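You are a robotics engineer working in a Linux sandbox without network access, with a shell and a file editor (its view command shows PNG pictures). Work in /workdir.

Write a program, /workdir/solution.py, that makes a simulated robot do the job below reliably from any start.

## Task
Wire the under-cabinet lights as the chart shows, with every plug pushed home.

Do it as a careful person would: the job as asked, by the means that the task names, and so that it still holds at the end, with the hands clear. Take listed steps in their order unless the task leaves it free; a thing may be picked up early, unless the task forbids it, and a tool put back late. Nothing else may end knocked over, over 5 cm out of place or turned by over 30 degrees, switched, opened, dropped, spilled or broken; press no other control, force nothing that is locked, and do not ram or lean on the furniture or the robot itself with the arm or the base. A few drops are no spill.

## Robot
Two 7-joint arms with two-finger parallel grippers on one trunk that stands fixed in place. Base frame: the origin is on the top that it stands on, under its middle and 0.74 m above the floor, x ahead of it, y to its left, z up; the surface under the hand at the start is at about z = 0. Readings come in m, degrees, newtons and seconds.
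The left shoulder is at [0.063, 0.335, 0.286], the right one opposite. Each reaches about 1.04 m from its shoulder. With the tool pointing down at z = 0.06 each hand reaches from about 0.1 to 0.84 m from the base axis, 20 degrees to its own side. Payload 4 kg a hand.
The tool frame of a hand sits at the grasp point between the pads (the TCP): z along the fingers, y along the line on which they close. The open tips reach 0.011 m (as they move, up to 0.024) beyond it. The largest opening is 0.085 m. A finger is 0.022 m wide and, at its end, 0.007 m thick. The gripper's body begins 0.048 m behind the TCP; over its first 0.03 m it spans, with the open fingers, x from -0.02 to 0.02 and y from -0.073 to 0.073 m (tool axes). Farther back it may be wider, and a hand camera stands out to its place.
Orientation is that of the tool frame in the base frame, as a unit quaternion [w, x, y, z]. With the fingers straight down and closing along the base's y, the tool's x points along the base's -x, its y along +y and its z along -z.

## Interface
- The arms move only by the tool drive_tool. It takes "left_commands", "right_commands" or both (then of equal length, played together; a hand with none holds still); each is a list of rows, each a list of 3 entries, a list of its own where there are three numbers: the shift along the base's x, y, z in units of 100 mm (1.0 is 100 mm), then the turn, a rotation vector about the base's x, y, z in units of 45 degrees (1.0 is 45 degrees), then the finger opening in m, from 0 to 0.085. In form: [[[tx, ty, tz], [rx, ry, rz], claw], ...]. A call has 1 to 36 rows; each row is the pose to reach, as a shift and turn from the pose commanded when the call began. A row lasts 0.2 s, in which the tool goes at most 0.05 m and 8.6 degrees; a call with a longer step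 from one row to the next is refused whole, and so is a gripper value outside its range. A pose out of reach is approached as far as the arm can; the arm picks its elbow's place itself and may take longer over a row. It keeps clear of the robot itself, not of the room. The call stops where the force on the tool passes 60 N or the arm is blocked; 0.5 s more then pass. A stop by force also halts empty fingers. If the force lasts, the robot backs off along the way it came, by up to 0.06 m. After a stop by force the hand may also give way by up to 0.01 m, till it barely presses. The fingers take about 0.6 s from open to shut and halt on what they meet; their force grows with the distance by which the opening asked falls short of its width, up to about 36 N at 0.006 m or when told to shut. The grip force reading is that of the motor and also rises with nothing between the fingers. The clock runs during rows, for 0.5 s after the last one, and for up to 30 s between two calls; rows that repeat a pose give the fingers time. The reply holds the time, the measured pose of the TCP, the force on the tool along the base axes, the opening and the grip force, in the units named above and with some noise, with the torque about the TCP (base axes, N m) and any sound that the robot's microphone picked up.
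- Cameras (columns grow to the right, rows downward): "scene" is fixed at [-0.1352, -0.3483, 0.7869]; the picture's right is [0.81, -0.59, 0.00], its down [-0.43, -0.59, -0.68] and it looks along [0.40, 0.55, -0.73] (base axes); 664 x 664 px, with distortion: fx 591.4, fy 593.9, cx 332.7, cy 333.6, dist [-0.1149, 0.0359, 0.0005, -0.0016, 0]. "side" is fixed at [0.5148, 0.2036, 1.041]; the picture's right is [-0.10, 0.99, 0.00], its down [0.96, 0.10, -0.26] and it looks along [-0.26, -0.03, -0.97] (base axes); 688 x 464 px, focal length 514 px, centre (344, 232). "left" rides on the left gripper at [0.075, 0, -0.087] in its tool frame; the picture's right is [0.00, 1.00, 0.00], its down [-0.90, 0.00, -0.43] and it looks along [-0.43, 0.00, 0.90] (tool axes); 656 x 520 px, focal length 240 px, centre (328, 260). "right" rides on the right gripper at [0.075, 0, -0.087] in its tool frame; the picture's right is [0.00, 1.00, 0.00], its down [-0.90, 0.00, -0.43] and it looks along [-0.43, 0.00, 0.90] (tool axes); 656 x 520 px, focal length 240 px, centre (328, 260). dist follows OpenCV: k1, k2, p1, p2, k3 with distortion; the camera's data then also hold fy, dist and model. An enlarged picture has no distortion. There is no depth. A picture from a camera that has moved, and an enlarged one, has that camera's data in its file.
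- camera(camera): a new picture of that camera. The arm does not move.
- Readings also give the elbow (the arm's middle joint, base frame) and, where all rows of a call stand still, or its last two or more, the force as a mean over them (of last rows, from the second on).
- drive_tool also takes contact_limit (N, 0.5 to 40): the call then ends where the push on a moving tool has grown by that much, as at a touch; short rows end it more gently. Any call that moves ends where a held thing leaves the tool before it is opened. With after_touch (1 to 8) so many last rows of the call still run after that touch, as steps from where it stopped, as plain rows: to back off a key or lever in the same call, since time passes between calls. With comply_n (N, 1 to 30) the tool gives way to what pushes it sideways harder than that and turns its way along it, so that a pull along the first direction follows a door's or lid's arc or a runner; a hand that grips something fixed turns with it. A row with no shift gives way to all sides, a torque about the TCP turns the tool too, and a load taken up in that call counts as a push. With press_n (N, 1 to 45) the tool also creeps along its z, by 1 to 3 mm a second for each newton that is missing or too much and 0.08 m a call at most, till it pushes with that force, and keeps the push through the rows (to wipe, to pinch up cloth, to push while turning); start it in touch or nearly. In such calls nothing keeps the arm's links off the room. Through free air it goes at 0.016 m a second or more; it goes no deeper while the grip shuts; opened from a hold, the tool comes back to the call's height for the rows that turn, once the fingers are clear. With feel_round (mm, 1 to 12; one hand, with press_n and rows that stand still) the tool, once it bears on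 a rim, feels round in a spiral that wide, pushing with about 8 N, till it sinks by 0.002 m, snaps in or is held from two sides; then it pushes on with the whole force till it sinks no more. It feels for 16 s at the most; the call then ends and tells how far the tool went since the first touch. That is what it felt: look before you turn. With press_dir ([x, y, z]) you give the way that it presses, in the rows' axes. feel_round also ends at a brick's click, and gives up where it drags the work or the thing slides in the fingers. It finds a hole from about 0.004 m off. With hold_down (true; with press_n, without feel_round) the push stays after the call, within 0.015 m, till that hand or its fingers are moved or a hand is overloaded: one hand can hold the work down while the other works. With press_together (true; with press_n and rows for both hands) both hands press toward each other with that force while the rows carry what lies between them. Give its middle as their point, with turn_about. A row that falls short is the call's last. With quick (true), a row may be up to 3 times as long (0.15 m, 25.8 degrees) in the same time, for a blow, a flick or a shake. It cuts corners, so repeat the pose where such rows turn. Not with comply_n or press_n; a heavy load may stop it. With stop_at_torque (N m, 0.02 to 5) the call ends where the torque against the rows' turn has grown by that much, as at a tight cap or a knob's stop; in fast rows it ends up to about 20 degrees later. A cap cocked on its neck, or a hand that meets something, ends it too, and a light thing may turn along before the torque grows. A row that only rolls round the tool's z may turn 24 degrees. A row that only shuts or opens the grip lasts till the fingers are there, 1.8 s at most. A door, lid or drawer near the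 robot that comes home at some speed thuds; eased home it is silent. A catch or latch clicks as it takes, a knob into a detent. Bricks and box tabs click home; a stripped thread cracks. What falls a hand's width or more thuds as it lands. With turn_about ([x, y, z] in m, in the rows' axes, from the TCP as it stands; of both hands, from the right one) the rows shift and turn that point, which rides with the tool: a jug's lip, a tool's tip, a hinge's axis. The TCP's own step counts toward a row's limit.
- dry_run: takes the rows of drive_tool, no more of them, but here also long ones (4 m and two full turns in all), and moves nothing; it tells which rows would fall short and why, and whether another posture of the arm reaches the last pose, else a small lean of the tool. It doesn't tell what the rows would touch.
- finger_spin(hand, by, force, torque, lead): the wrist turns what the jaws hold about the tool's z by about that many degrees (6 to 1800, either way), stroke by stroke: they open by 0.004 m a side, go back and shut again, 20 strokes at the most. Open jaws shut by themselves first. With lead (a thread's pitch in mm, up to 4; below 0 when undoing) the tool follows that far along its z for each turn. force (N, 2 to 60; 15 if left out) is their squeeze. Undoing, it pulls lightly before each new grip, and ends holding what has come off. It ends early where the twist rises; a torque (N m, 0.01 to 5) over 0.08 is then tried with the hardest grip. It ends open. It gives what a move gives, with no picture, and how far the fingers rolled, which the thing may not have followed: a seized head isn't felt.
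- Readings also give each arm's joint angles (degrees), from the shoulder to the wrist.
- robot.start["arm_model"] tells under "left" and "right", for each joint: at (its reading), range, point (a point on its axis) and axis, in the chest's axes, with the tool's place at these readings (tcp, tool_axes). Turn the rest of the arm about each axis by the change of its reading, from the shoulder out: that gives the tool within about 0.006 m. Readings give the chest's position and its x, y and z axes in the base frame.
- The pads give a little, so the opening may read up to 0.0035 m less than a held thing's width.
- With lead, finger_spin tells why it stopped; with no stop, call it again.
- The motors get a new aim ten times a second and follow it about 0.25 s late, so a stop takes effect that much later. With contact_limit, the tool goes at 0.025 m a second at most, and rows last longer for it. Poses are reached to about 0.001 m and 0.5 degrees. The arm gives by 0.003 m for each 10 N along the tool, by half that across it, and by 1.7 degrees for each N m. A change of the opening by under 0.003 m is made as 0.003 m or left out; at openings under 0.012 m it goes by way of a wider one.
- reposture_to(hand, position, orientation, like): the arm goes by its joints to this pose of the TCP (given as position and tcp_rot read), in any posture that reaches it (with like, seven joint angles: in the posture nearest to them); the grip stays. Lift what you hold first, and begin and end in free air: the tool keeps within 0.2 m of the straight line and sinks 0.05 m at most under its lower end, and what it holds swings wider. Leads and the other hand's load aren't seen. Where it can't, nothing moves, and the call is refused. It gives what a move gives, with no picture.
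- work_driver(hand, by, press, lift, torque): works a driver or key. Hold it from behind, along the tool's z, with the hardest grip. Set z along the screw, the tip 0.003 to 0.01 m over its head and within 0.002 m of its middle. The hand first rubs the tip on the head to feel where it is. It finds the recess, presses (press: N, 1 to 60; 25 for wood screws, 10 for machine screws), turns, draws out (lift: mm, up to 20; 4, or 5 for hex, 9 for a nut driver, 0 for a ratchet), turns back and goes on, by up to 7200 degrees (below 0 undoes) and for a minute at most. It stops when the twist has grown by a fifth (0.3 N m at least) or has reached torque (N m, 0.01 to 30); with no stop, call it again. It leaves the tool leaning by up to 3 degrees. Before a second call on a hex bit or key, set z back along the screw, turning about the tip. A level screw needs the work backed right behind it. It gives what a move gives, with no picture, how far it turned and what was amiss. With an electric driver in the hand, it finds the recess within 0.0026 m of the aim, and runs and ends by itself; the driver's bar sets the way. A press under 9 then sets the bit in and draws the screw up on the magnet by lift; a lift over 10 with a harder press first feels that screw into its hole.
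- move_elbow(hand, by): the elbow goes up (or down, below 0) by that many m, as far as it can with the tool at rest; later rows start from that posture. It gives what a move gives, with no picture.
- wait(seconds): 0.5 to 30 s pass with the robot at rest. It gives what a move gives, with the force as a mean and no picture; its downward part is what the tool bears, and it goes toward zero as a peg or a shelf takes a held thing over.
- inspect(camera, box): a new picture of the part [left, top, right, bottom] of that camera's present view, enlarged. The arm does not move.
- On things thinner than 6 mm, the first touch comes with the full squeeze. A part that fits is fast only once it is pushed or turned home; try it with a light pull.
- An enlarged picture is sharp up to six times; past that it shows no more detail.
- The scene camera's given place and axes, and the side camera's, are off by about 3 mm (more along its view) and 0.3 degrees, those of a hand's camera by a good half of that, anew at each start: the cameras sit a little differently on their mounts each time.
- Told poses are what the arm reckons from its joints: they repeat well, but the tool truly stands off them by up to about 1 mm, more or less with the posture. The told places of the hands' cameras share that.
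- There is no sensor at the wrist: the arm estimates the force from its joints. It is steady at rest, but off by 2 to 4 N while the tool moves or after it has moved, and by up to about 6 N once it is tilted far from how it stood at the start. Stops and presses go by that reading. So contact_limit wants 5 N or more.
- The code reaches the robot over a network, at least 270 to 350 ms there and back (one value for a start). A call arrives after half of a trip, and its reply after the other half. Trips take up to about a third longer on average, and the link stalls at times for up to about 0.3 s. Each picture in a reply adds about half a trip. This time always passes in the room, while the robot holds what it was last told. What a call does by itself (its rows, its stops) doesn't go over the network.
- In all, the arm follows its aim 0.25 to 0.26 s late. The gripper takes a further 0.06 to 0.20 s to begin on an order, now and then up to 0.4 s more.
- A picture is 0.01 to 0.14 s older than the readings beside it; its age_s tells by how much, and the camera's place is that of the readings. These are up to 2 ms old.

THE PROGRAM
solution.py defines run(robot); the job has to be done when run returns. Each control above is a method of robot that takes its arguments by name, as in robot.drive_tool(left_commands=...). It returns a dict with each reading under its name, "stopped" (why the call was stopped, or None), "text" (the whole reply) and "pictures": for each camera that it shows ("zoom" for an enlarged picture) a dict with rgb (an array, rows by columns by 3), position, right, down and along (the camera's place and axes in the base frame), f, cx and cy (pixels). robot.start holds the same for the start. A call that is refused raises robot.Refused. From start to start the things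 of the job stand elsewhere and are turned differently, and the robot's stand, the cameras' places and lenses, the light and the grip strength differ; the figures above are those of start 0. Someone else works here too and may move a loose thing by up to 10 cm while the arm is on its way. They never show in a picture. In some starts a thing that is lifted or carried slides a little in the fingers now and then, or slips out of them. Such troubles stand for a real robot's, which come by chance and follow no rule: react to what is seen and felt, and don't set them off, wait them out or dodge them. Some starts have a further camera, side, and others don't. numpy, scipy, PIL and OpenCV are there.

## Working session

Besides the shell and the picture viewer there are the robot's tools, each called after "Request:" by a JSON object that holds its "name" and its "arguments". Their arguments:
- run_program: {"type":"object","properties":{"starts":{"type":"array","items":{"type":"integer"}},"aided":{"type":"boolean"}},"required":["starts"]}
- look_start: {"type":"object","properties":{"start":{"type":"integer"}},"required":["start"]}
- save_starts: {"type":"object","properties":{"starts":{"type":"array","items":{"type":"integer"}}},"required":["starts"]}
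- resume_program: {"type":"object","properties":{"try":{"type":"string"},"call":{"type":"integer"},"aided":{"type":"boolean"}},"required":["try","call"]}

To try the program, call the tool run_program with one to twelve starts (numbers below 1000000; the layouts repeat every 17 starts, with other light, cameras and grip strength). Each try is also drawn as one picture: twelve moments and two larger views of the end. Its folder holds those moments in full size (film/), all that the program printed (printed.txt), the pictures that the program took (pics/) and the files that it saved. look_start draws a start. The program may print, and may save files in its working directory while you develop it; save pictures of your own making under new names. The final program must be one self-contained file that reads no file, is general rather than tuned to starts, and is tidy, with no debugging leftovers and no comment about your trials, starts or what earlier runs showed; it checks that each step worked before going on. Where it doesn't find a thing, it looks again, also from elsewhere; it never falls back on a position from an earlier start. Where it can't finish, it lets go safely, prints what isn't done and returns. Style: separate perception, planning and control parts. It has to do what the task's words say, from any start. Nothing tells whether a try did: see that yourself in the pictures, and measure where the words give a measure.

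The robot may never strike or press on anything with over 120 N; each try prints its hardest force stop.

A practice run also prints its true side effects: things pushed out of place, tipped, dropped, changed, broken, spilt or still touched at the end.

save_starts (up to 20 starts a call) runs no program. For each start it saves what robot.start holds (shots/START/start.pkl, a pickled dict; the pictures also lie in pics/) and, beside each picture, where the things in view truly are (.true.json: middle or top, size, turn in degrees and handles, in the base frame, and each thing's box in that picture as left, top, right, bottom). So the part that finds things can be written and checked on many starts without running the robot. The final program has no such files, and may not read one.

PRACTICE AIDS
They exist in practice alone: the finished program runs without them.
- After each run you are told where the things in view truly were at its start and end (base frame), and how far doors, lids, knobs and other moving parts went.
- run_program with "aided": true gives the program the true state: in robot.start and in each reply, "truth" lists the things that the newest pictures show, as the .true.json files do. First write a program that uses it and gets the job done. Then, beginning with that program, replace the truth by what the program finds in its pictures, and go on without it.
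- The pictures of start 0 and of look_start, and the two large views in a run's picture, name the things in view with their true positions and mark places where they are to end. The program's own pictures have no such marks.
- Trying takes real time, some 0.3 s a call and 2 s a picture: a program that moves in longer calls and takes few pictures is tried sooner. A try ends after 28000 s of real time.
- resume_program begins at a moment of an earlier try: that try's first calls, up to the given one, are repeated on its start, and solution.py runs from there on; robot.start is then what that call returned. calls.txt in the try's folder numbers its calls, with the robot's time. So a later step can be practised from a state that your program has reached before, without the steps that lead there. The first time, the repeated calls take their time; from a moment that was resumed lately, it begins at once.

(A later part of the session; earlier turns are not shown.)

```bash
cd /workdir; ls -la . src dev; cat src/00_head.py src/10_geometry.py src/20_board.py
```

```text
.:
total 52
drwxr-xr-x  8 agent agent  4096 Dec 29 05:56 .
drwxr-xr-x 22 root  root   4096 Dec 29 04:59 ..
drwxr-xr-x  2 agent agent  4096 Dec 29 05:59 dev
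drwxr-xr-x  2 agent agent  4096 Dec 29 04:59 pics
drwxr-xr-x  6 agent agent  4096 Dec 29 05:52 runs
drwxr-xr-x 19 agent agent  4096 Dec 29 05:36 shots
-rw-r--r--  1 agent agent 13248 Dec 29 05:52 solution.py
drwxr-xr-x  2 agent agent  4096 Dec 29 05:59 src
drwxr-xr-x  3 agent agent  4096 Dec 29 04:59 start0

dev:
total 5864
drwxr-xr-x 2 agent agent    4096 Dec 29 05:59 .
drwxr-xr-x 8 agent agent    4096 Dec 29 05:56 ..
-rw-r--r-- 1 agent agent    1458 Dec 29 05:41 b0.py
-rw-r--r-- 1 agent agent    2208 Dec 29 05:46 b1.py
-rw-r--r-- 1 agent agent     760 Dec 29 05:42 e1.py
-rw-r--r-- 1 agent agent    1237 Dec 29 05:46 e2.py
-rw-r--r-- 1 agent agent    2142 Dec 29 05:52 e3.py
-rw-r--r-- 1 agent agent    2741 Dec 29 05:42 explib.py
-rw-r--r-- 1 agent agent    3104 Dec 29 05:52 explib2.py
-rw-r--r-- 1 agent agent    1436 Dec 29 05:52 k0.py
-rw-r--r-- 1 agent agent     456 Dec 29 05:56 lib.py
-rw-r--r-- 1 agent agent 1358553 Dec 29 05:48 m0.png
-rw-r--r-- 1 agent agent 4573008 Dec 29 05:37 m1.png
-rw-r--r-- 1 agent agent     757 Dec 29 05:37 mont.py
-rw-r--r-- 1 agent agent    1139 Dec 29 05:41 poses0.pkl
-rw-r--r-- 1 agent agent     598 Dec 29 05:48 show.py
-rw-r--r-- 1 agent agent     425 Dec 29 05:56 t_board.py
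-rw-r--r-- 1 agent agent    1416 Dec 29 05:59 t_plan.py
-rw-r--r-- 1 agent agent    1667 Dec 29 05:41 util.py

src:
total 60
drwxr-xr-x 2 agent agent 4096 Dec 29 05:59 .
drwxr-xr-x 8 agent agent 4096 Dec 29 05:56 ..
-rw-r--r-- 1 agent agent 1536 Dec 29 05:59 00_head.py
-rw-r--r-- 1 agent agent 5145 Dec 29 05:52 10_geometry.py
-rw-r--r-- 1 agent agent 7405 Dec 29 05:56 20_board.py
-rw-r--r-- 1 agent agent 7379 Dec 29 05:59 30_plug.py
-rw-r--r-- 1 agent agent 9583 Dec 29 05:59 40_leads.py
-rw-r--r-- 1 agent agent 9651 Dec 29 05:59 60_plan.py
"""Wire the under-cabinet lights as the chart shows, with every plug pushed home.

The file has four parts: geometry, perception, planning and control.
Lengths are in metres and angles in degrees unless a name says otherwise.
"""
import itertools
from dataclasses import dataclass, field, replace

import cv2
import numpy as np
from scipy import ndimage
from scipy.optimize import least_squares
from scipy.spatial.transform import Rotation

# The board, in its own axes: x into the sockets, y to the left, z up from the
# table, with the origin under the controller's IN socket.
SOCKETS = {
    "DRIVER OUT": 0.3035, "DIMMER IN": 0.2225, "DIMMER OUT": 0.1845, "SINK": 0.088,
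    "CONTROLLER IN": 0.0, "CONTROLLER 1": -0.038, "CONTROLLER 2": -0.076,
    "CONTROLLER 3": -0.114, "RANGE": -0.217, "PANTRY": -0.332,
}
SOCKET_HEIGHT = 0.032
SOCKET_RADIUS = 0.0033
LABEL_DEPTH, LABEL_HEIGHT = 0.013, 0.046
BOARD_FRONT, BOARD_BACK, BOARD_LEFT, BOARD_RIGHT = -0.011, 0.10, 0.43, -0.41
BOARD_TOP = 0.018

# A plug, in its own axes: x along the pin, with the origin where the pin leaves the body.
PIN_LENGTH, PIN_RADIUS = 0.010, 0.00275
BODY_LENGTH, BODY_HALF = 0.026, 0.006
SLEEVE_LENGTH, SLEEVE_RADII = 0.010, (0.004, 0.0028)
PLUG_TAIL = BODY_LENGTH + SLEEVE_LENGTH
CORD_RADIUS, CORD_LENGTH = 0.0018, 0.34

# The gripper, in tool axes.
FINGER_REACH, FINGER_HALF_WIDTH, FINGER_THICKNESS = 0.024, 0.011, 0.007
FULLY_OPEN, PLUG_OPENING = 0.085, 0.019
FINGERS_IN_VIEW = 0.14  # slope in a hand camera's picture below which the open fingers begin


# =============================================================================
# Geometry
# =============================================================================

UP = np.array([0.0, 0.0, 1.0])
FINGERS_DOWN = np.diag([-1.0, 1.0, -1.0])


def wrap(angle):
    return (angle + 180.0) % 360.0 - 180.0


def unit(vector):
    return vector / np.maximum(np.linalg.norm(vector, axis=-1, keepdims=True), 1e-12)


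def turn(heading=0.0, roll=0.0, pitch=0.0):
    """Axes that head so, are rolled about that heading, and then raise their x by pitch."""
    return Rotation.from_euler("ZXY", [heading, roll, -pitch], degrees=True).as_matrix()


def turn_angles(axes):
    heading, roll, dip = Rotation.from_matrix(axes).as_euler("ZXY", degrees=True)
    return np.array([heading, roll, -dip])


@dataclass(frozen=True)
class Frame:
    """A place and three axes (the columns of `axes`)."""
    origin: np.ndarray
    axes: np.ndarray

    def __matmul__(self, other):
        return Frame(self.point(other.origin), self.axes @ other.axes)

    def inverse(self):
        return Frame(-self.origin @ self.axes, self.axes.T)

    def point(self, local):
        return self.origin + np.asarray(local, float) @ self.axes.T

    def local(self, point):
        return (np.asarray(point, float) - self.origin) @ self.axes

    def shifted(self, shift):
        return Frame(self.origin + shift, self.axes)

    def at_height(self, height):
        return Frame(np.array([self.origin[0], self.origin[1], height]), self.axes)

    def nudged(self, step):
        """This frame moved by step[:3] and turned by step[3:] (radians), in its own axes."""
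        return self @ Frame(np.asarray(step[:3], float), Rotation.from_rotvec(step[3:]).as_matrix())

    @property
    def heading(self):
        return np.degrees(np.arctan2(self.axes[1, 0], self.axes[0, 0]))


def frame(origin, heading=0.0, roll=0.0, pitch=0.0):
    return Frame(np.array(origin, float), turn(heading, roll, pitch))


def tool_frame(origin, heading=0.0, roll=0.0, pitch=0.0):
    """A tool pose: fingers down, the camera behind, leaning forward by pitch."""
    return Frame(np.array(origin, float), turn(heading, roll, pitch) @ FINGERS_DOWN)


def tool_angles(pose):
    return turn_angles(pose.axes @ FINGERS_DOWN)


def angle_between(first, second):
    return np.degrees(Rotation.from_matrix(first.axes.T @ second.axes).magnitude())


def interpolate(start, end, step, spin=0.0, turn_step=8.0):
    """Tool poses from start (left out) to end; spin adds whole turns about the vertical."""
    angles = tool_angles(start)
    change = wrap(tool_angles(end) - angles) + [spin, 0.0, 0.0]
    shift = end.origin - start.origin
    count = int(max(1, np.ceil(np.linalg.norm(shift) / step), np.ceil(np.abs(change).sum() / turn_step)))
    return [tool_frame(start.origin + shift * share, *(angles + change * share))
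            for share in np.arange(1, count + 1) / count]


@dataclass(frozen=True)
class View:
    """A picture with its camera (axes: right, down, along). Pixel centres are whole numbers."""
    rgb: np.ndarray
    camera: Frame
    focal: np.ndarray
    centre: np.ndarray
    distortion: tuple = ()

    @staticmethod
    def of(picture):
        axes = np.column_stack([picture["right"], picture["down"], picture["along"]])
        camera = Frame(np.array(picture["position"], float), Rotation.from_matrix(axes).as_matrix())
        return View(np.asarray(picture["rgb"]), camera,
                    np.array([picture["f"], picture.get("fy", picture["f"])], float),
                    np.array([picture["cx"], picture["cy"]], float) - 0.5,
                    tuple(picture.get("dist", ())))

    @property
    def size(self):
        return np.array(self.rgb.shape[1::-1])

    def project(self, points):
        local = self.camera.local(points)
        flat = local[..., :2] / np.maximum(local[..., 2:], 1e-4)
        if any(self.distortion):
            k1, k2, p1, p2, k3 = self.distortion[:5]
            x, y = np.clip(flat[..., 0], -1.2, 1.2), np.clip(flat[..., 1], -1.2, 1.2)
            r2 = x * x + y * y
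            gain = 1 + r2 * (k1 + r2 * (k2 + r2 * k3))
            flat = np.stack([x * gain + 2 * p1 * x * y + p2 * (r2 + 2 * x * x),
                             y * gain + p1 * (r2 + 2 * y * y) + 2 * p2 * x * y], axis=-1)
        return flat * self.focal + self.centre

    def shows(self, pixels, margin=0.0):
        return np.all((pixels >= margin) & (pixels <= self.size - 1 - margin), axis=-1)

    def sample(self, points):
        """The colours at a grid of points in space, and which of them lie in the picture."""
        pixels = np.clip(self.project(points), -9999, 9999).astype(np.float32)
        colours = cv2.remap(self.rgb, pixels[..., 0], pixels[..., 1], cv2.INTER_LINEAR)
        return colours.astype(np.float32), self.shows(pixels, 1.0)


def plane_grid(origin, across, down, columns, rows):
    """Points origin + column * across + row * down, as an array of rows by columns by 3."""
    column, row = np.meshgrid(np.arange(columns), np.arange(rows))
    return origin + column[..., None] * across + row[..., None] * down


# =============================================================================
# Perception: the board and its sockets
# =============================================================================

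def socket_place(name):
    return np.array([0.0, SOCKETS[name], SOCKET_HEIGHT])


def board_evidence(views, corner, cell, shape):
    """Maps, seen from above, of yellow print, dark housings and the brown rail."""
    grid = plane_grid(np.array([*corner, LABEL_HEIGHT]), np.array([cell / 2, 0, 0]),
                      np.array([0, cell / 2, 0]), 2 * shape[1], 2 * shape[0])
    total, count = np.zeros((*shape, 3), np.float32), np.zeros((*shape, 1), np.float32)
    for view in views:
        colours, seen = view.sample(grid)
        red, green, blue = np.moveaxis(colours, -1, 0)
        low, high = np.minimum(red, green), np.maximum(red, green)
        yellow = (low - blue) / (low + 20) - 1.5 * np.maximum((high - low) / (high + 20) - 0.08, 0)
        yellow = np.clip((yellow - 0.12) / 0.2, 0, 1) * (low > 90)
        dark = colours.max(axis=-1) < 115
        brown = (red > 1.15 * green) & (green > blue)
        layers = np.dstack([yellow, dark, brown]).astype(np.float32) * seen[..., None]
        layers = cv2.resize(cv2.GaussianBlur(layers, (0, 0), 0.01 / cell), shape[::-1], interpolation=cv2.INTER_AREA)
        wide = cv2.GaussianBlur(layers, (0, 0), 0.025 / cell)
        total += np.minimum(np.maximum(layers - 0.7 * wide, 0) / np.float32([0.2, 0.4, 0.4]), 1)
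        count += seen[::2, ::2, None]
    return total / np.sqrt(np.maximum(count, 1))


def find_board(views):
    """The board's pose to about a centimetre, from its labels, housings and rail, or None."""
    corner, cell, shape = np.array([-0.2, -1.1]), 0.004, (550, 400)
    evidence = board_evidence(views, corner, cell, shape)
    marks = [(0, LABEL_DEPTH, y, 1.0) for y in SOCKETS.values()]
    marks += [(1, 0.03, y, 0.4) for y in (0.39, 0.34, 0.205, -0.02, -0.095)]
    marks += [(2, BOARD_BACK, y, 0.4) for y in np.linspace(-0.35, 0.38, 6)]
    layer, depth, side, weight = np.array(marks).T
    layer, places = layer.astype(int), np.column_stack([depth, side])
    pad = 130
    padded = np.pad(np.moveaxis(evidence, -1, 0), ((0, 0), (pad, pad), (pad, pad)))
    best = (0.0, None)
    for heading in np.arange(-180, 180, 1.5):
        steps = np.round(places @ turn(heading)[:2, :2].T / cell).astype(int) + pad
        score = sum(w * padded[k, row:row + shape[0], column:column + shape[1]]
                    for k, w, (column, row) in zip(layer, weight.astype(np.float32), steps))
        row, column = np.unravel_index(score.argmax(), shape)
        if score[row, column] > best[0]:
            best = (score[row, column], np.array([*(corner + cell * np.array([column, row])), heading]))
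    if best[1] is None:
        return None

    def labels_at(pose):
        cells = (pose[:2] + places[layer == 0] @ turn(pose[2])[:2, :2].T - corner) / cell - 0.25
        return ndimage.map_coordinates(evidence[..., 0], cells.T[::-1], order=1)

    offsets = itertools.product(np.linspace(-0.006, 0.006, 7), np.linspace(-0.006, 0.006, 7), np.linspace(-2, 2, 9))
    pose = max((best[1] + offset for offset in offsets), key=lambda pose: labels_at(pose).sum())
    if np.sum(labels_at(pose) > 0.25) < 7:
        return None
    return frame([pose[0], pose[1], 0.0], pose[2])


def find_socket(view, board, name, search):
    """Where an empty socket (a dark disc in a bright ring) shows in the picture, or None."""
    cell, margin = 1e-4, 42
    half = int(search / cell) + margin
    across, down = -board.axes[:, 1] * cell, -UP * cell
    corner = board.point(socket_place(name)) - half * (across + down)
    colours, seen = view.sample(plane_grid(corner, across, down, 2 * half + 1, 2 * half + 1))
    grey = cv2.GaussianBlur(colours.mean(axis=-1), (0, 0), 1.0)
    radius = np.hypot(*np.mgrid[-margin:margin + 1, -margin:margin + 1]) * cell
    hole = radius < SOCKET_RADIUS - 0.0005
    ring = (radius > SOCKET_RADIUS + 0.0001) & (radius < SOCKET_RADIUS + 0.0006)
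    pattern = (ring / ring.sum() - hole / hole.sum()).astype(np.float32)
    score = cv2.matchTemplate(np.log(grey + 15), pattern, cv2.TM_CCORR)
    score[~ndimage.minimum_filter(seen, 2 * margin + 1)[margin:-margin, margin:-margin]] = 0
    if score.max() < 0.25:
        return None
    centre = np.array(np.unravel_index(score.argmax(), score.shape)[::-1], float) + margin
    angles = np.linspace(0, 2 * np.pi, 48, endpoint=False)
    spokes = np.column_stack([np.cos(angles), np.sin(angles)])
    steps = SOCKET_RADIUS / cell + np.arange(-9, 9, 0.25)
    terms = np.column_stack([spokes, np.ones(len(angles))])
    for _ in range(3):
        cells = centre + spokes[:, None] * steps[:, None]
        rise = np.gradient(ndimage.map_coordinates(grey, [cells[..., 1], cells[..., 0]], order=1), axis=1)
        weights = np.maximum(rise - 0.5 * rise.max(axis=1, keepdims=True), 0) + 1e-9
        rim = weights @ steps / weights.sum(axis=1)
        good = np.ones(len(rim), bool)
        for limit in (3.0, 2.0, 1.5):
            circle = np.linalg.lstsq(terms[good], rim[good], rcond=None)[0]
            good = np.abs(rim - terms @ circle) < limit
            if good.sum() < 8:
                return None
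        centre += circle[:2]
    if good.mean() < 0.7 or abs(circle[2] * cell - SOCKET_RADIUS) > 0.0005:
        return None
    return view.project(corner + centre[0] * across + centre[1] * down)


class Calibration:
    """How a hand's camera truly sits on its mount, and where that arm finds the board.

    Both are fitted to all the sockets that the camera has seen so far.
    """
    SPREAD = np.array([0.002] * 3 + [0.003] * 3 + [0.01, 0.01, 1.0])

    def __init__(self, board):
        self.rough_board = board
        self.values = np.zeros(9)
        self.sightings = []

    @property
    def board(self):
        return self._board(self.values)

    def _board(self, values):
        return self.rough_board @ frame([values[6], values[7], 0.0], values[8])

    def corrected(self, view):
        return replace(view, camera=view.camera.nudged(self.values[:6]))

    def add(self, told_view, name, pixel):
        ray = (pixel - told_view.centre) / told_view.focal
        self.sightings.append((told_view.camera, socket_place(name), ray))

    def _misses(self, values):
        board, misses = self._board(values), []
        for camera, place, ray in self.sightings:
            local = camera.nudged(values[:6]).local(board.point(place))
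            misses.append(local[:2] - ray * local[2])
        return np.array(misses)

    def solve(self):
        """Fits anew, and tells how many sightings agree with the fit."""
        def residuals(scaled):
            misses = self._misses(scaled * self.SPREAD).ravel() / 0.0002
            return np.concatenate([misses / (1 + (misses / 3) ** 2) ** 0.25, scaled])

        if not self.sightings:
            return 0
        self.values = least_squares(residuals, self.values / self.SPREAD).x * self.SPREAD
        return int(np.sum(np.linalg.norm(self._misses(self.values), axis=1) < 0.001))


def nearest_on_ray(view, pixel, point):
    """The point of a pixel's ray that lies nearest to the given point."""
    ray = unit(view.camera.axes @ np.append((pixel - view.centre) / view.focal, 1.0))
    return view.camera.origin + ray * np.dot(point - view.camera.origin, ray)
```

```bash
cd /workdir; cat src/30_plug.py src/40_leads.py
```

```text
# =============================================================================
# Perception: the exact pose of one plug
# =============================================================================

def box_corners(xs, ys, zs):
    return np.array(list(itertools.product(xs, ys, zs)))


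def rings(*sections):
    angles = np.linspace(0, 2 * np.pi, 24, endpoint=False)
    return np.array([[x, r * np.cos(a), r * np.sin(a)] for x, r in sections for a in angles])


PLUG_PARTS = {
    "body": box_corners((-BODY_LENGTH, 0.0), (-BODY_HALF, BODY_HALF), (-BODY_HALF, BODY_HALF)),
    "sleeve": rings((-BODY_LENGTH, SLEEVE_RADII[0]), (-PLUG_TAIL, SLEEVE_RADII[1])),
    "pin": rings((0.0, PIN_RADIUS), (0.0065, PIN_RADIUS), (0.008, 0.0023), (0.0093, 0.0014), (PIN_LENGTH, 0.0002)),
}


def depth_inside(hull, pixels):
    """How far pixels lie within a convex outline (below zero outside it)."""
    sides = unit(np.roll(hull, -1, axis=0) - hull)
    inward = np.column_stack([-sides[:, 1], sides[:, 0]])
    return np.min(pixels @ inward.T - np.sum(hull * inward, axis=1), axis=1)


def hull_order(pixels):
    return cv2.convexHull(pixels.astype(np.float32), returnPoints=False).ravel()


def plug_outline(view, pose, hidden_by=(), parts=PLUG_PARTS):
    """Points (plug axes) on a plug's outline, their outward normals, and which are the pin's."""
    scale = view.focal[0] / view.camera.local(pose.origin)[2]
    hulls, samples = {}, {}
    for name in parts:
        corners = PLUG_PARTS[name]
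        pixels = view.project(pose.point(corners))
        order = hull_order(pixels)
        hulls[name] = pixels[order]
        ring = np.append(order, order[0])
        sides = np.diff(pixels[ring], axis=0)
        run = np.append(0, np.cumsum(np.linalg.norm(sides, axis=1)))
        at = np.arange(0.5, run[-1], 0.0006 * scale)
        side = np.searchsorted(run, at) - 1
        share = ((at - run[side]) / (run[side + 1] - run[side]))[:, None]
        points = corners[ring[side]] * (1 - share) + corners[ring[side + 1]] * share
        samples[name] = points, unit(sides[side])[:, ::-1] * [1, -1]
    blockers = [pixels[hull_order(pixels)] for pixels in map(view.project, hidden_by)]
    kept = []
    for name, (points, normals) in samples.items():
        pixels = view.project(pose.point(points))
        free = view.shows(pixels, 2.0)
        for hull in [hull for other, hull in hulls.items() if other != name] + blockers:
            free &= depth_inside(hull, pixels) < -0.0004 * scale
        if name == "sleeve":
            free &= (points[:, 0] > -PLUG_TAIL + 0.0003) | (np.abs(points[:, 1]) > CORD_RADIUS)
        kept.append((points[free], normals[free], np.full(free.sum(), name == "pin")))
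    return [np.concatenate(column) for column in zip(*kept)]


class EdgeImage:
    """Tells how strongly a picture changes from plug to background across an outline."""

    def __init__(self, view, colour, blur):
        self.view = view
        shades = np.log(cv2.GaussianBlur(view.rgb.astype(np.float32), (0, 0), blur) + 40)
        self.sign = 1.0 if colour == "black" else -1.0
        self.channel = 2 if colour == "black" else 0
        self.slopes = [cv2.Sobel(shades, cv2.CV_32F, dx, 1 - dx, scale=np.hypot(blur, 1.0) / 8) for dx in (1, 0)]

    def strength(self, pixels, normals, on_pin):
        """Pixels come as rows, one row for each outline point."""
        x, y = np.moveaxis(np.clip(pixels, -99, 9999).astype(np.float32), -1, 0)
        slope_x, slope_y = (cv2.remap(slope, x, y, cv2.INTER_LINEAR) for slope in self.slopes)
        across = slope_x * normals[:, None, :1] + slope_y * normals[:, None, 1:]
        along = slope_y * normals[:, None, :1] - slope_x * normals[:, None, 1:]
        painted = self.sign * across[..., self.channel] - 0.5 * np.abs(along[..., self.channel])
        metal = np.abs(across).max(axis=-1) - 0.5 * np.abs(along).max(axis=-1)
        return np.maximum(np.where(on_pin[:, None], metal, painted), 0)


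@dataclass
class PlugFit:
    pose: Frame
    body_match: float
    end_match: float


def fit_plug(view, colour, guess, expected, spread, hidden_by=(), parts=PLUG_PARTS, searches=(0.004, 0.002, 0.001, 0.0005)):
    """Fits the plug's outline to the picture's edges, starting from guess.

    `spread` is how far the pose may be from `expected` (metres and radians, plug axes).
    """
    scale = view.focal[0] / view.camera.local(guess.origin)[2]
    edges = EdgeImage(view, colour, blur=max(0.7, 0.00012 * scale))
    tolerance = max(0.6, 0.00015 * scale)
    middle = Frame(np.array([-BODY_LENGTH / 2, 0.0, 0.0]), np.eye(3))
    anchor, to_front = expected @ middle, middle.inverse()
    offset = anchor.inverse() @ guess @ middle
    values = np.concatenate([offset.origin, Rotation.from_matrix(offset.axes).as_rotvec()]) / spread

    def pose_of(values):
        return anchor.nudged(values * spread) @ to_front

    for search in searches:
        points, normals, on_pin = plug_outline(view, pose_of(values), hidden_by, parts)
        if len(points) < 12:
            return PlugFit(guess, 0.0, 0.0)
        pixels = view.project(pose_of(values).point(points))
        steps = np.linspace(-1, 1, 81) * max(search * scale, 2.5)
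        strength = edges.strength(pixels[:, None] + normals[:, None] * steps[:, None], normals, on_pin)
        peaks = (strength == ndimage.maximum_filter1d(strength, 5, axis=1)) & (np.abs(steps) < steps[-1])
        favoured = np.minimum(strength, 0.1 + 0.2 * strength) * peaks * (1 - 0.6 * (steps / steps[-1]) ** 2)
        best = favoured.argmax(axis=1)
        found = (strength * peaks)[np.arange(len(best)), best] > np.where(on_pin, 0.015, 0.03)
        targets = np.sum(pixels * normals, axis=1) + steps[best]

        def misses(values):
            return np.sum(view.project(pose_of(values).point(points)) * normals, axis=1) - targets

        def residuals(values):
            miss = misses(values)[found] / tolerance
            soft = max(1.0, 0.25 * steps[-1] / tolerance)
            return np.concatenate([0.5 * miss / np.sqrt(1 + (miss / soft) ** 2), values])

        values = least_squares(residuals, values, max_nfev=15).x
    matched = found & (np.abs(misses(values)) < 2.5 * tolerance)
    on_body = (points[:, 0] >= -BODY_LENGTH - 1e-6) & ~on_pin
    return PlugFit(pose_of(values), matched[on_body].sum() / max(on_body.sum(), 1),
                   matched[~on_body].sum() / max((~on_body).sum(), 1))


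def fit_lying_plug(view, colour, guess):
    """The pose of a plug on the table, where it may rest on a cord."""
    spread = np.array([0.01, 0.01, 0.0015, 0.05, 0.06, 0.3])
    return fit_plug(view, colour, guess, guess, spread, searches=(0.004, 0.003, 0.002, 0.001, 0.0005))


def finger_blocks(tool, width):
    """The corners of both fingertips, with a margin."""
    xs, zs = (-FINGER_HALF_WIDTH - 0.0003, FINGER_HALF_WIDTH + 0.0003), (-0.03, FINGER_REACH + 0.0003)
    return [tool.point(box_corners(xs, (side * (width / 2 - 0.0003), side * 0.03), zs)) for side in (-1, 1)]


def fit_held_plug(view, colour, tool, expected):
    """The pose of the plug between the fingers, where it may have slid or swivelled."""
    hidden_by = finger_blocks(tool, 2 * BODY_HALF)
    spread = np.array([0.004, 0.0007, 0.003, 0.01, 0.15, 0.01])
    return fit_plug(view, colour, expected, expected, spread, hidden_by, searches=(0.003, 0.002, 0.001, 0.0005))


# =============================================================================
# Perception: the leads on the table
# =============================================================================

@dataclass(eq=False)
class Plug:
    colour: str
    pose: Frame
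    socket: str = None
    mate: "Plug" = None
    cord: np.ndarray = None
    doubts: dict = field(default_factory=dict)

    @property
    def middle(self):
        return self.pose.point([-BODY_LENGTH / 2, 0.0, 0.0])

    @property
    def tail(self):
        return self.pose.point([-PLUG_TAIL, 0.0, 0.0])


class TableMap:
    """The table before the board as seen from one place: how white and how black each cell is."""
    CELL, HEIGHT = 0.001, 0.004

    def __init__(self, views, board, pillars, window=((-0.42, -0.62), (BOARD_FRONT - 0.002, 0.62))):
        self.views, self.board = views, board
        self.low = np.array(window[0])
        columns, rows = np.ceil((np.array(window[1]) - self.low) / self.CELL / 2).astype(int) * 2
        self.grid = plane_grid(board.point([*self.low, self.HEIGHT]), board.axes[:, 0] * self.CELL,
                               board.axes[:, 1] * self.CELL, columns, rows)
        self.seen = np.zeros((rows, columns), bool)
        self.layers = {colour: np.zeros((rows, columns), np.float32) for colour in ("white", "black")}
        for view in views:
            self._paint(view, pillars)

    def _paint(self, view, pillars):
        colours, seen = view.sample(self.grid)
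        local = view.camera.local(self.grid)
        seen &= local[..., 1] < FINGERS_IN_VIEW * local[..., 2]
        seen &= self.board.local(self.grid)[..., 0] < BOARD_FRONT - 0.002
        sight = self.grid[..., :2] - view.camera.origin[:2]
        for centre, radius in pillars:
            offset = centre - view.camera.origin[:2]
            share = np.clip(sight @ offset / np.maximum(np.sum(sight ** 2, axis=-1), 1e-9), 0, 1)
            seen &= np.linalg.norm(sight * share[..., None] - offset, axis=-1) > radius
        if seen.sum() < 100:
            return
        table = np.median(colours[seen], axis=0)
        shade = colours / table
        tint = (shade[..., 0] - shade[..., 2]) / (shade[..., 0] + shade[..., 2] + 0.1)
        neutral = max((table[2] - table[0]) / (table[2] + table[0]), 0.1)
        whiteness = np.clip((shade[..., 0] - 1.08) / 0.4, 0, 1) * np.clip(2.5 * tint / neutral - 0.3, 0, 1)
        self.layers["white"][seen] = whiteness[seen]
        self.layers["black"][seen] = np.clip((0.75 - shade[..., 2]) / 0.35, 0, 1)[seen]
        self.seen |= seen

    def cells(self, points):
        """Where points in space show in the map (column, row), parallax included."""
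        eye = self.views[0].camera.origin
        flat = eye + (points - eye) * (self.HEIGHT - eye[2]) / (points[..., 2:] - eye[2])
        return (self.board.local(flat)[..., :2] - self.low) / self.CELL

    def points(self, cells, height):
        """The points at that height which show in these cells."""
        eye = self.views[0].camera.origin
        cells = np.asarray(cells, float)
        flat = self.board.point(np.concatenate([self.low + cells * self.CELL,
                                                np.full_like(cells[..., :1], self.HEIGHT)], axis=-1))
        return eye + (flat - eye) * (height - eye[2]) / (self.HEIGHT - eye[2])

    def read(self, layer, cells, outside=0.0):
        return ndimage.map_coordinates(layer, np.moveaxis(cells, -1, 0)[::-1], order=1, cval=outside)

    def view_of(self, point):
        """The picture that has this point farthest from its borders."""
        return max(self.views, key=lambda view: np.min(view.size / 2 - np.abs(view.project(point) - view.size / 2)))


def plug_patterns(cell):
    """For each heading: a pattern that answers to a whole plug, and one that covers its body."""
    half = int(0.032 / cell)
    row, column = np.mgrid[-2 * half - 0.5:2 * half + 1, -2 * half - 0.5:2 * half + 1] * cell / 2
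    zones = [((-0.012, 0.012), (0.0, 0.005), 1.0), ((-0.012, 0.012), (0.011, 0.015), -0.4),
             ((-0.028, -0.014), (0.0, 0.0025), 0.3), ((-0.027, -0.019), (0.007, 0.011), -0.2),
             ((0.026, 0.031), (0.0, 0.004), -0.2), ((0.018, 0.023), (0.005, 0.009), -0.2)]
    for heading in np.arange(0.0, 360.0, 10.0):
        cos, sin = np.cos(np.radians(heading)), np.sin(np.radians(heading))
        x, y = column * cos + row * sin, np.abs(row * cos - column * sin)
        masks = [((x > xs[0]) & (x < xs[1]) & (y >= ys[0]) & (y < ys[1])).astype(np.float32) for xs, ys, _ in zones]
        masks = [cv2.resize(mask, None, fx=0.5, fy=0.5, interpolation=cv2.INTER_AREA) for mask in masks]
        yield heading, sum(mask * (zone[2] / mask.sum()) for mask, zone in zip(masks, zones)), masks[0] / masks[0].sum()


def find_loose_plugs(table, colour, seated=()):
    """All plugs of that colour that lie in the map."""
    layer = cv2.resize(table.layers[colour], None, fx=0.5, fy=0.5, interpolation=cv2.INTER_AREA)
    score, headings = np.zeros_like(layer), np.zeros_like(layer)
    for heading, whole, body in plug_patterns(2 * table.CELL):
        answer = cv2.filter2D(layer, -1, whole, borderType=cv2.BORDER_CONSTANT)
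        answer *= cv2.filter2D(layer, -1, body, borderType=cv2.BORDER_CONSTANT) > 0.65
        headings[answer > score] = heading
        score = np.maximum(score, answer)
    rows, columns = np.nonzero((score == ndimage.maximum_filter(score, 5)) & (score > 0.55))
    fits = []
    for index in np.argsort(-score[rows, columns])[:16]:
        row, column = rows[index], columns[index]
        middle = table.points(2 * np.array([column, row]) + 0.5, BODY_HALF)
        guesses = [frame(middle, table.board.heading + headings[row, column] + flip) @ frame([BODY_LENGTH / 2, 0, 0])
                   for flip in (0, 180)]
        fits.append(max((fit_lying_plug(table.view_of(middle), colour, guess) for guess in guesses),
                        key=lambda fit: fit.body_match + fit.end_match))
    plugs = []
    for fit in sorted(fits, key=lambda fit: -fit.body_match - fit.end_match):
        plug = Plug(colour, fit.pose)
        apart = all(np.linalg.norm(table.cells(plug.middle) - table.cells(other.middle)) * table.CELL > 0.0105
                    for other in [*plugs, *seated])
        if apart and fit.body_match > 0.5 and fit.end_match > 0.25:
            plugs.append(plug)
    return plugs


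class CordTracer:
    """Follows a cord from a plug through the map, keeping all smooth ways open at crossings."""
    STEP, BEAM = 4.0, 500
    BENDS = np.radians([0, 4, -4, 8, -8, 13, -13, 19, -19, 27, -27, 36, -36])

    def __init__(self, table, colour):
        self.table = table
        own = table.layers[colour]
        other = table.layers["white" if colour == "black" else "black"]
        likeness = np.clip(cv2.GaussianBlur(own, (0, 0), 1.0) / 0.85, 0, 1)
        covered = cv2.dilate(other, np.ones((3, 3), np.uint8))
        self.toll = np.where(table.seen, 4.0 * (1 - likeness) ** 2 * (1 - 0.85 * covered), 0.5).astype(np.float32)

    def _exit(self, plug):
        tail, front = self.table.cells(plug.tail), self.table.cells(plug.middle)
        return tail, np.arctan2(*(tail - front)[::-1])

    def trace(self, plug, others):
        """For each other plug that the cord may end at: (cost, the cord's points)."""
        tail, angle = self._exit(plug)
        places = tail + np.linspace(-2, 2, 5)[:, None] * [-np.sin(angle), np.cos(angle)]
        angles, bends, costs = np.full(5, angle), np.zeros(5), np.zeros(5)
        history, endings = [(places, np.arange(5))], {}
        exits = [self._exit(other) for other in others]
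        for count in range(1, int((CORD_LENGTH + 0.05) / self.table.CELL / self.STEP)):
            parents = np.repeat(np.arange(len(places)), len(self.BENDS))
            new_bends = np.tile(self.BENDS, len(places))
            angles = angles[parents] + new_bends
            strides = self.STEP * np.column_stack([np.cos(angles), np.sin(angles)])
            places = places[parents] + strides
            tolls = self.table.read(self.toll, np.stack([places, places - strides / 2]), 0.5).mean(axis=0)
            costs = costs[parents] + tolls + (new_bends / 0.3) ** 2 + ((new_bends - bends[parents]) / 0.3) ** 2
            order = np.argsort(costs)
            keys = np.round(np.column_stack([places / 1.5, angles % (2 * np.pi) / 0.14])[order]) @ [1e7, 1e3, 1]
            keep = order[np.sort(np.unique(keys, return_index=True)[1])[:self.BEAM]]
            places, angles, bends, costs = places[keep], angles[keep], new_bends[keep], costs[keep]
            history.append((places, parents[keep]))
            misfit = ((count * self.STEP * self.table.CELL - CORD_LENGTH) / 0.008) ** 2
            for other, (end, end_angle) in zip(others, exits):
                totals = (costs + min(misfit, 8 + 0.1 * misfit) + np.sum((places - end) ** 2, axis=1) / 4
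                          + 10 * (1 + np.cos(angles - end_angle)))
                if totals.min() < endings.get(other, (150.0,))[0]:
                    endings[other] = (totals.min(), count, totals.argmin())
        endings[None] = (costs.min(), len(history) - 1, costs.argmin())
        return {other: (cost, self._walk_back(history, count, index)) for other, (cost, count, index) in endings.items()}

    def _walk_back(self, history, count, index):
        cells = []
        for places, parents in history[count::-1]:
            cells.append(places[index])
            index = parents[index]
        return self.table.points(np.array(cells[::-1]), CORD_RADIUS)
```

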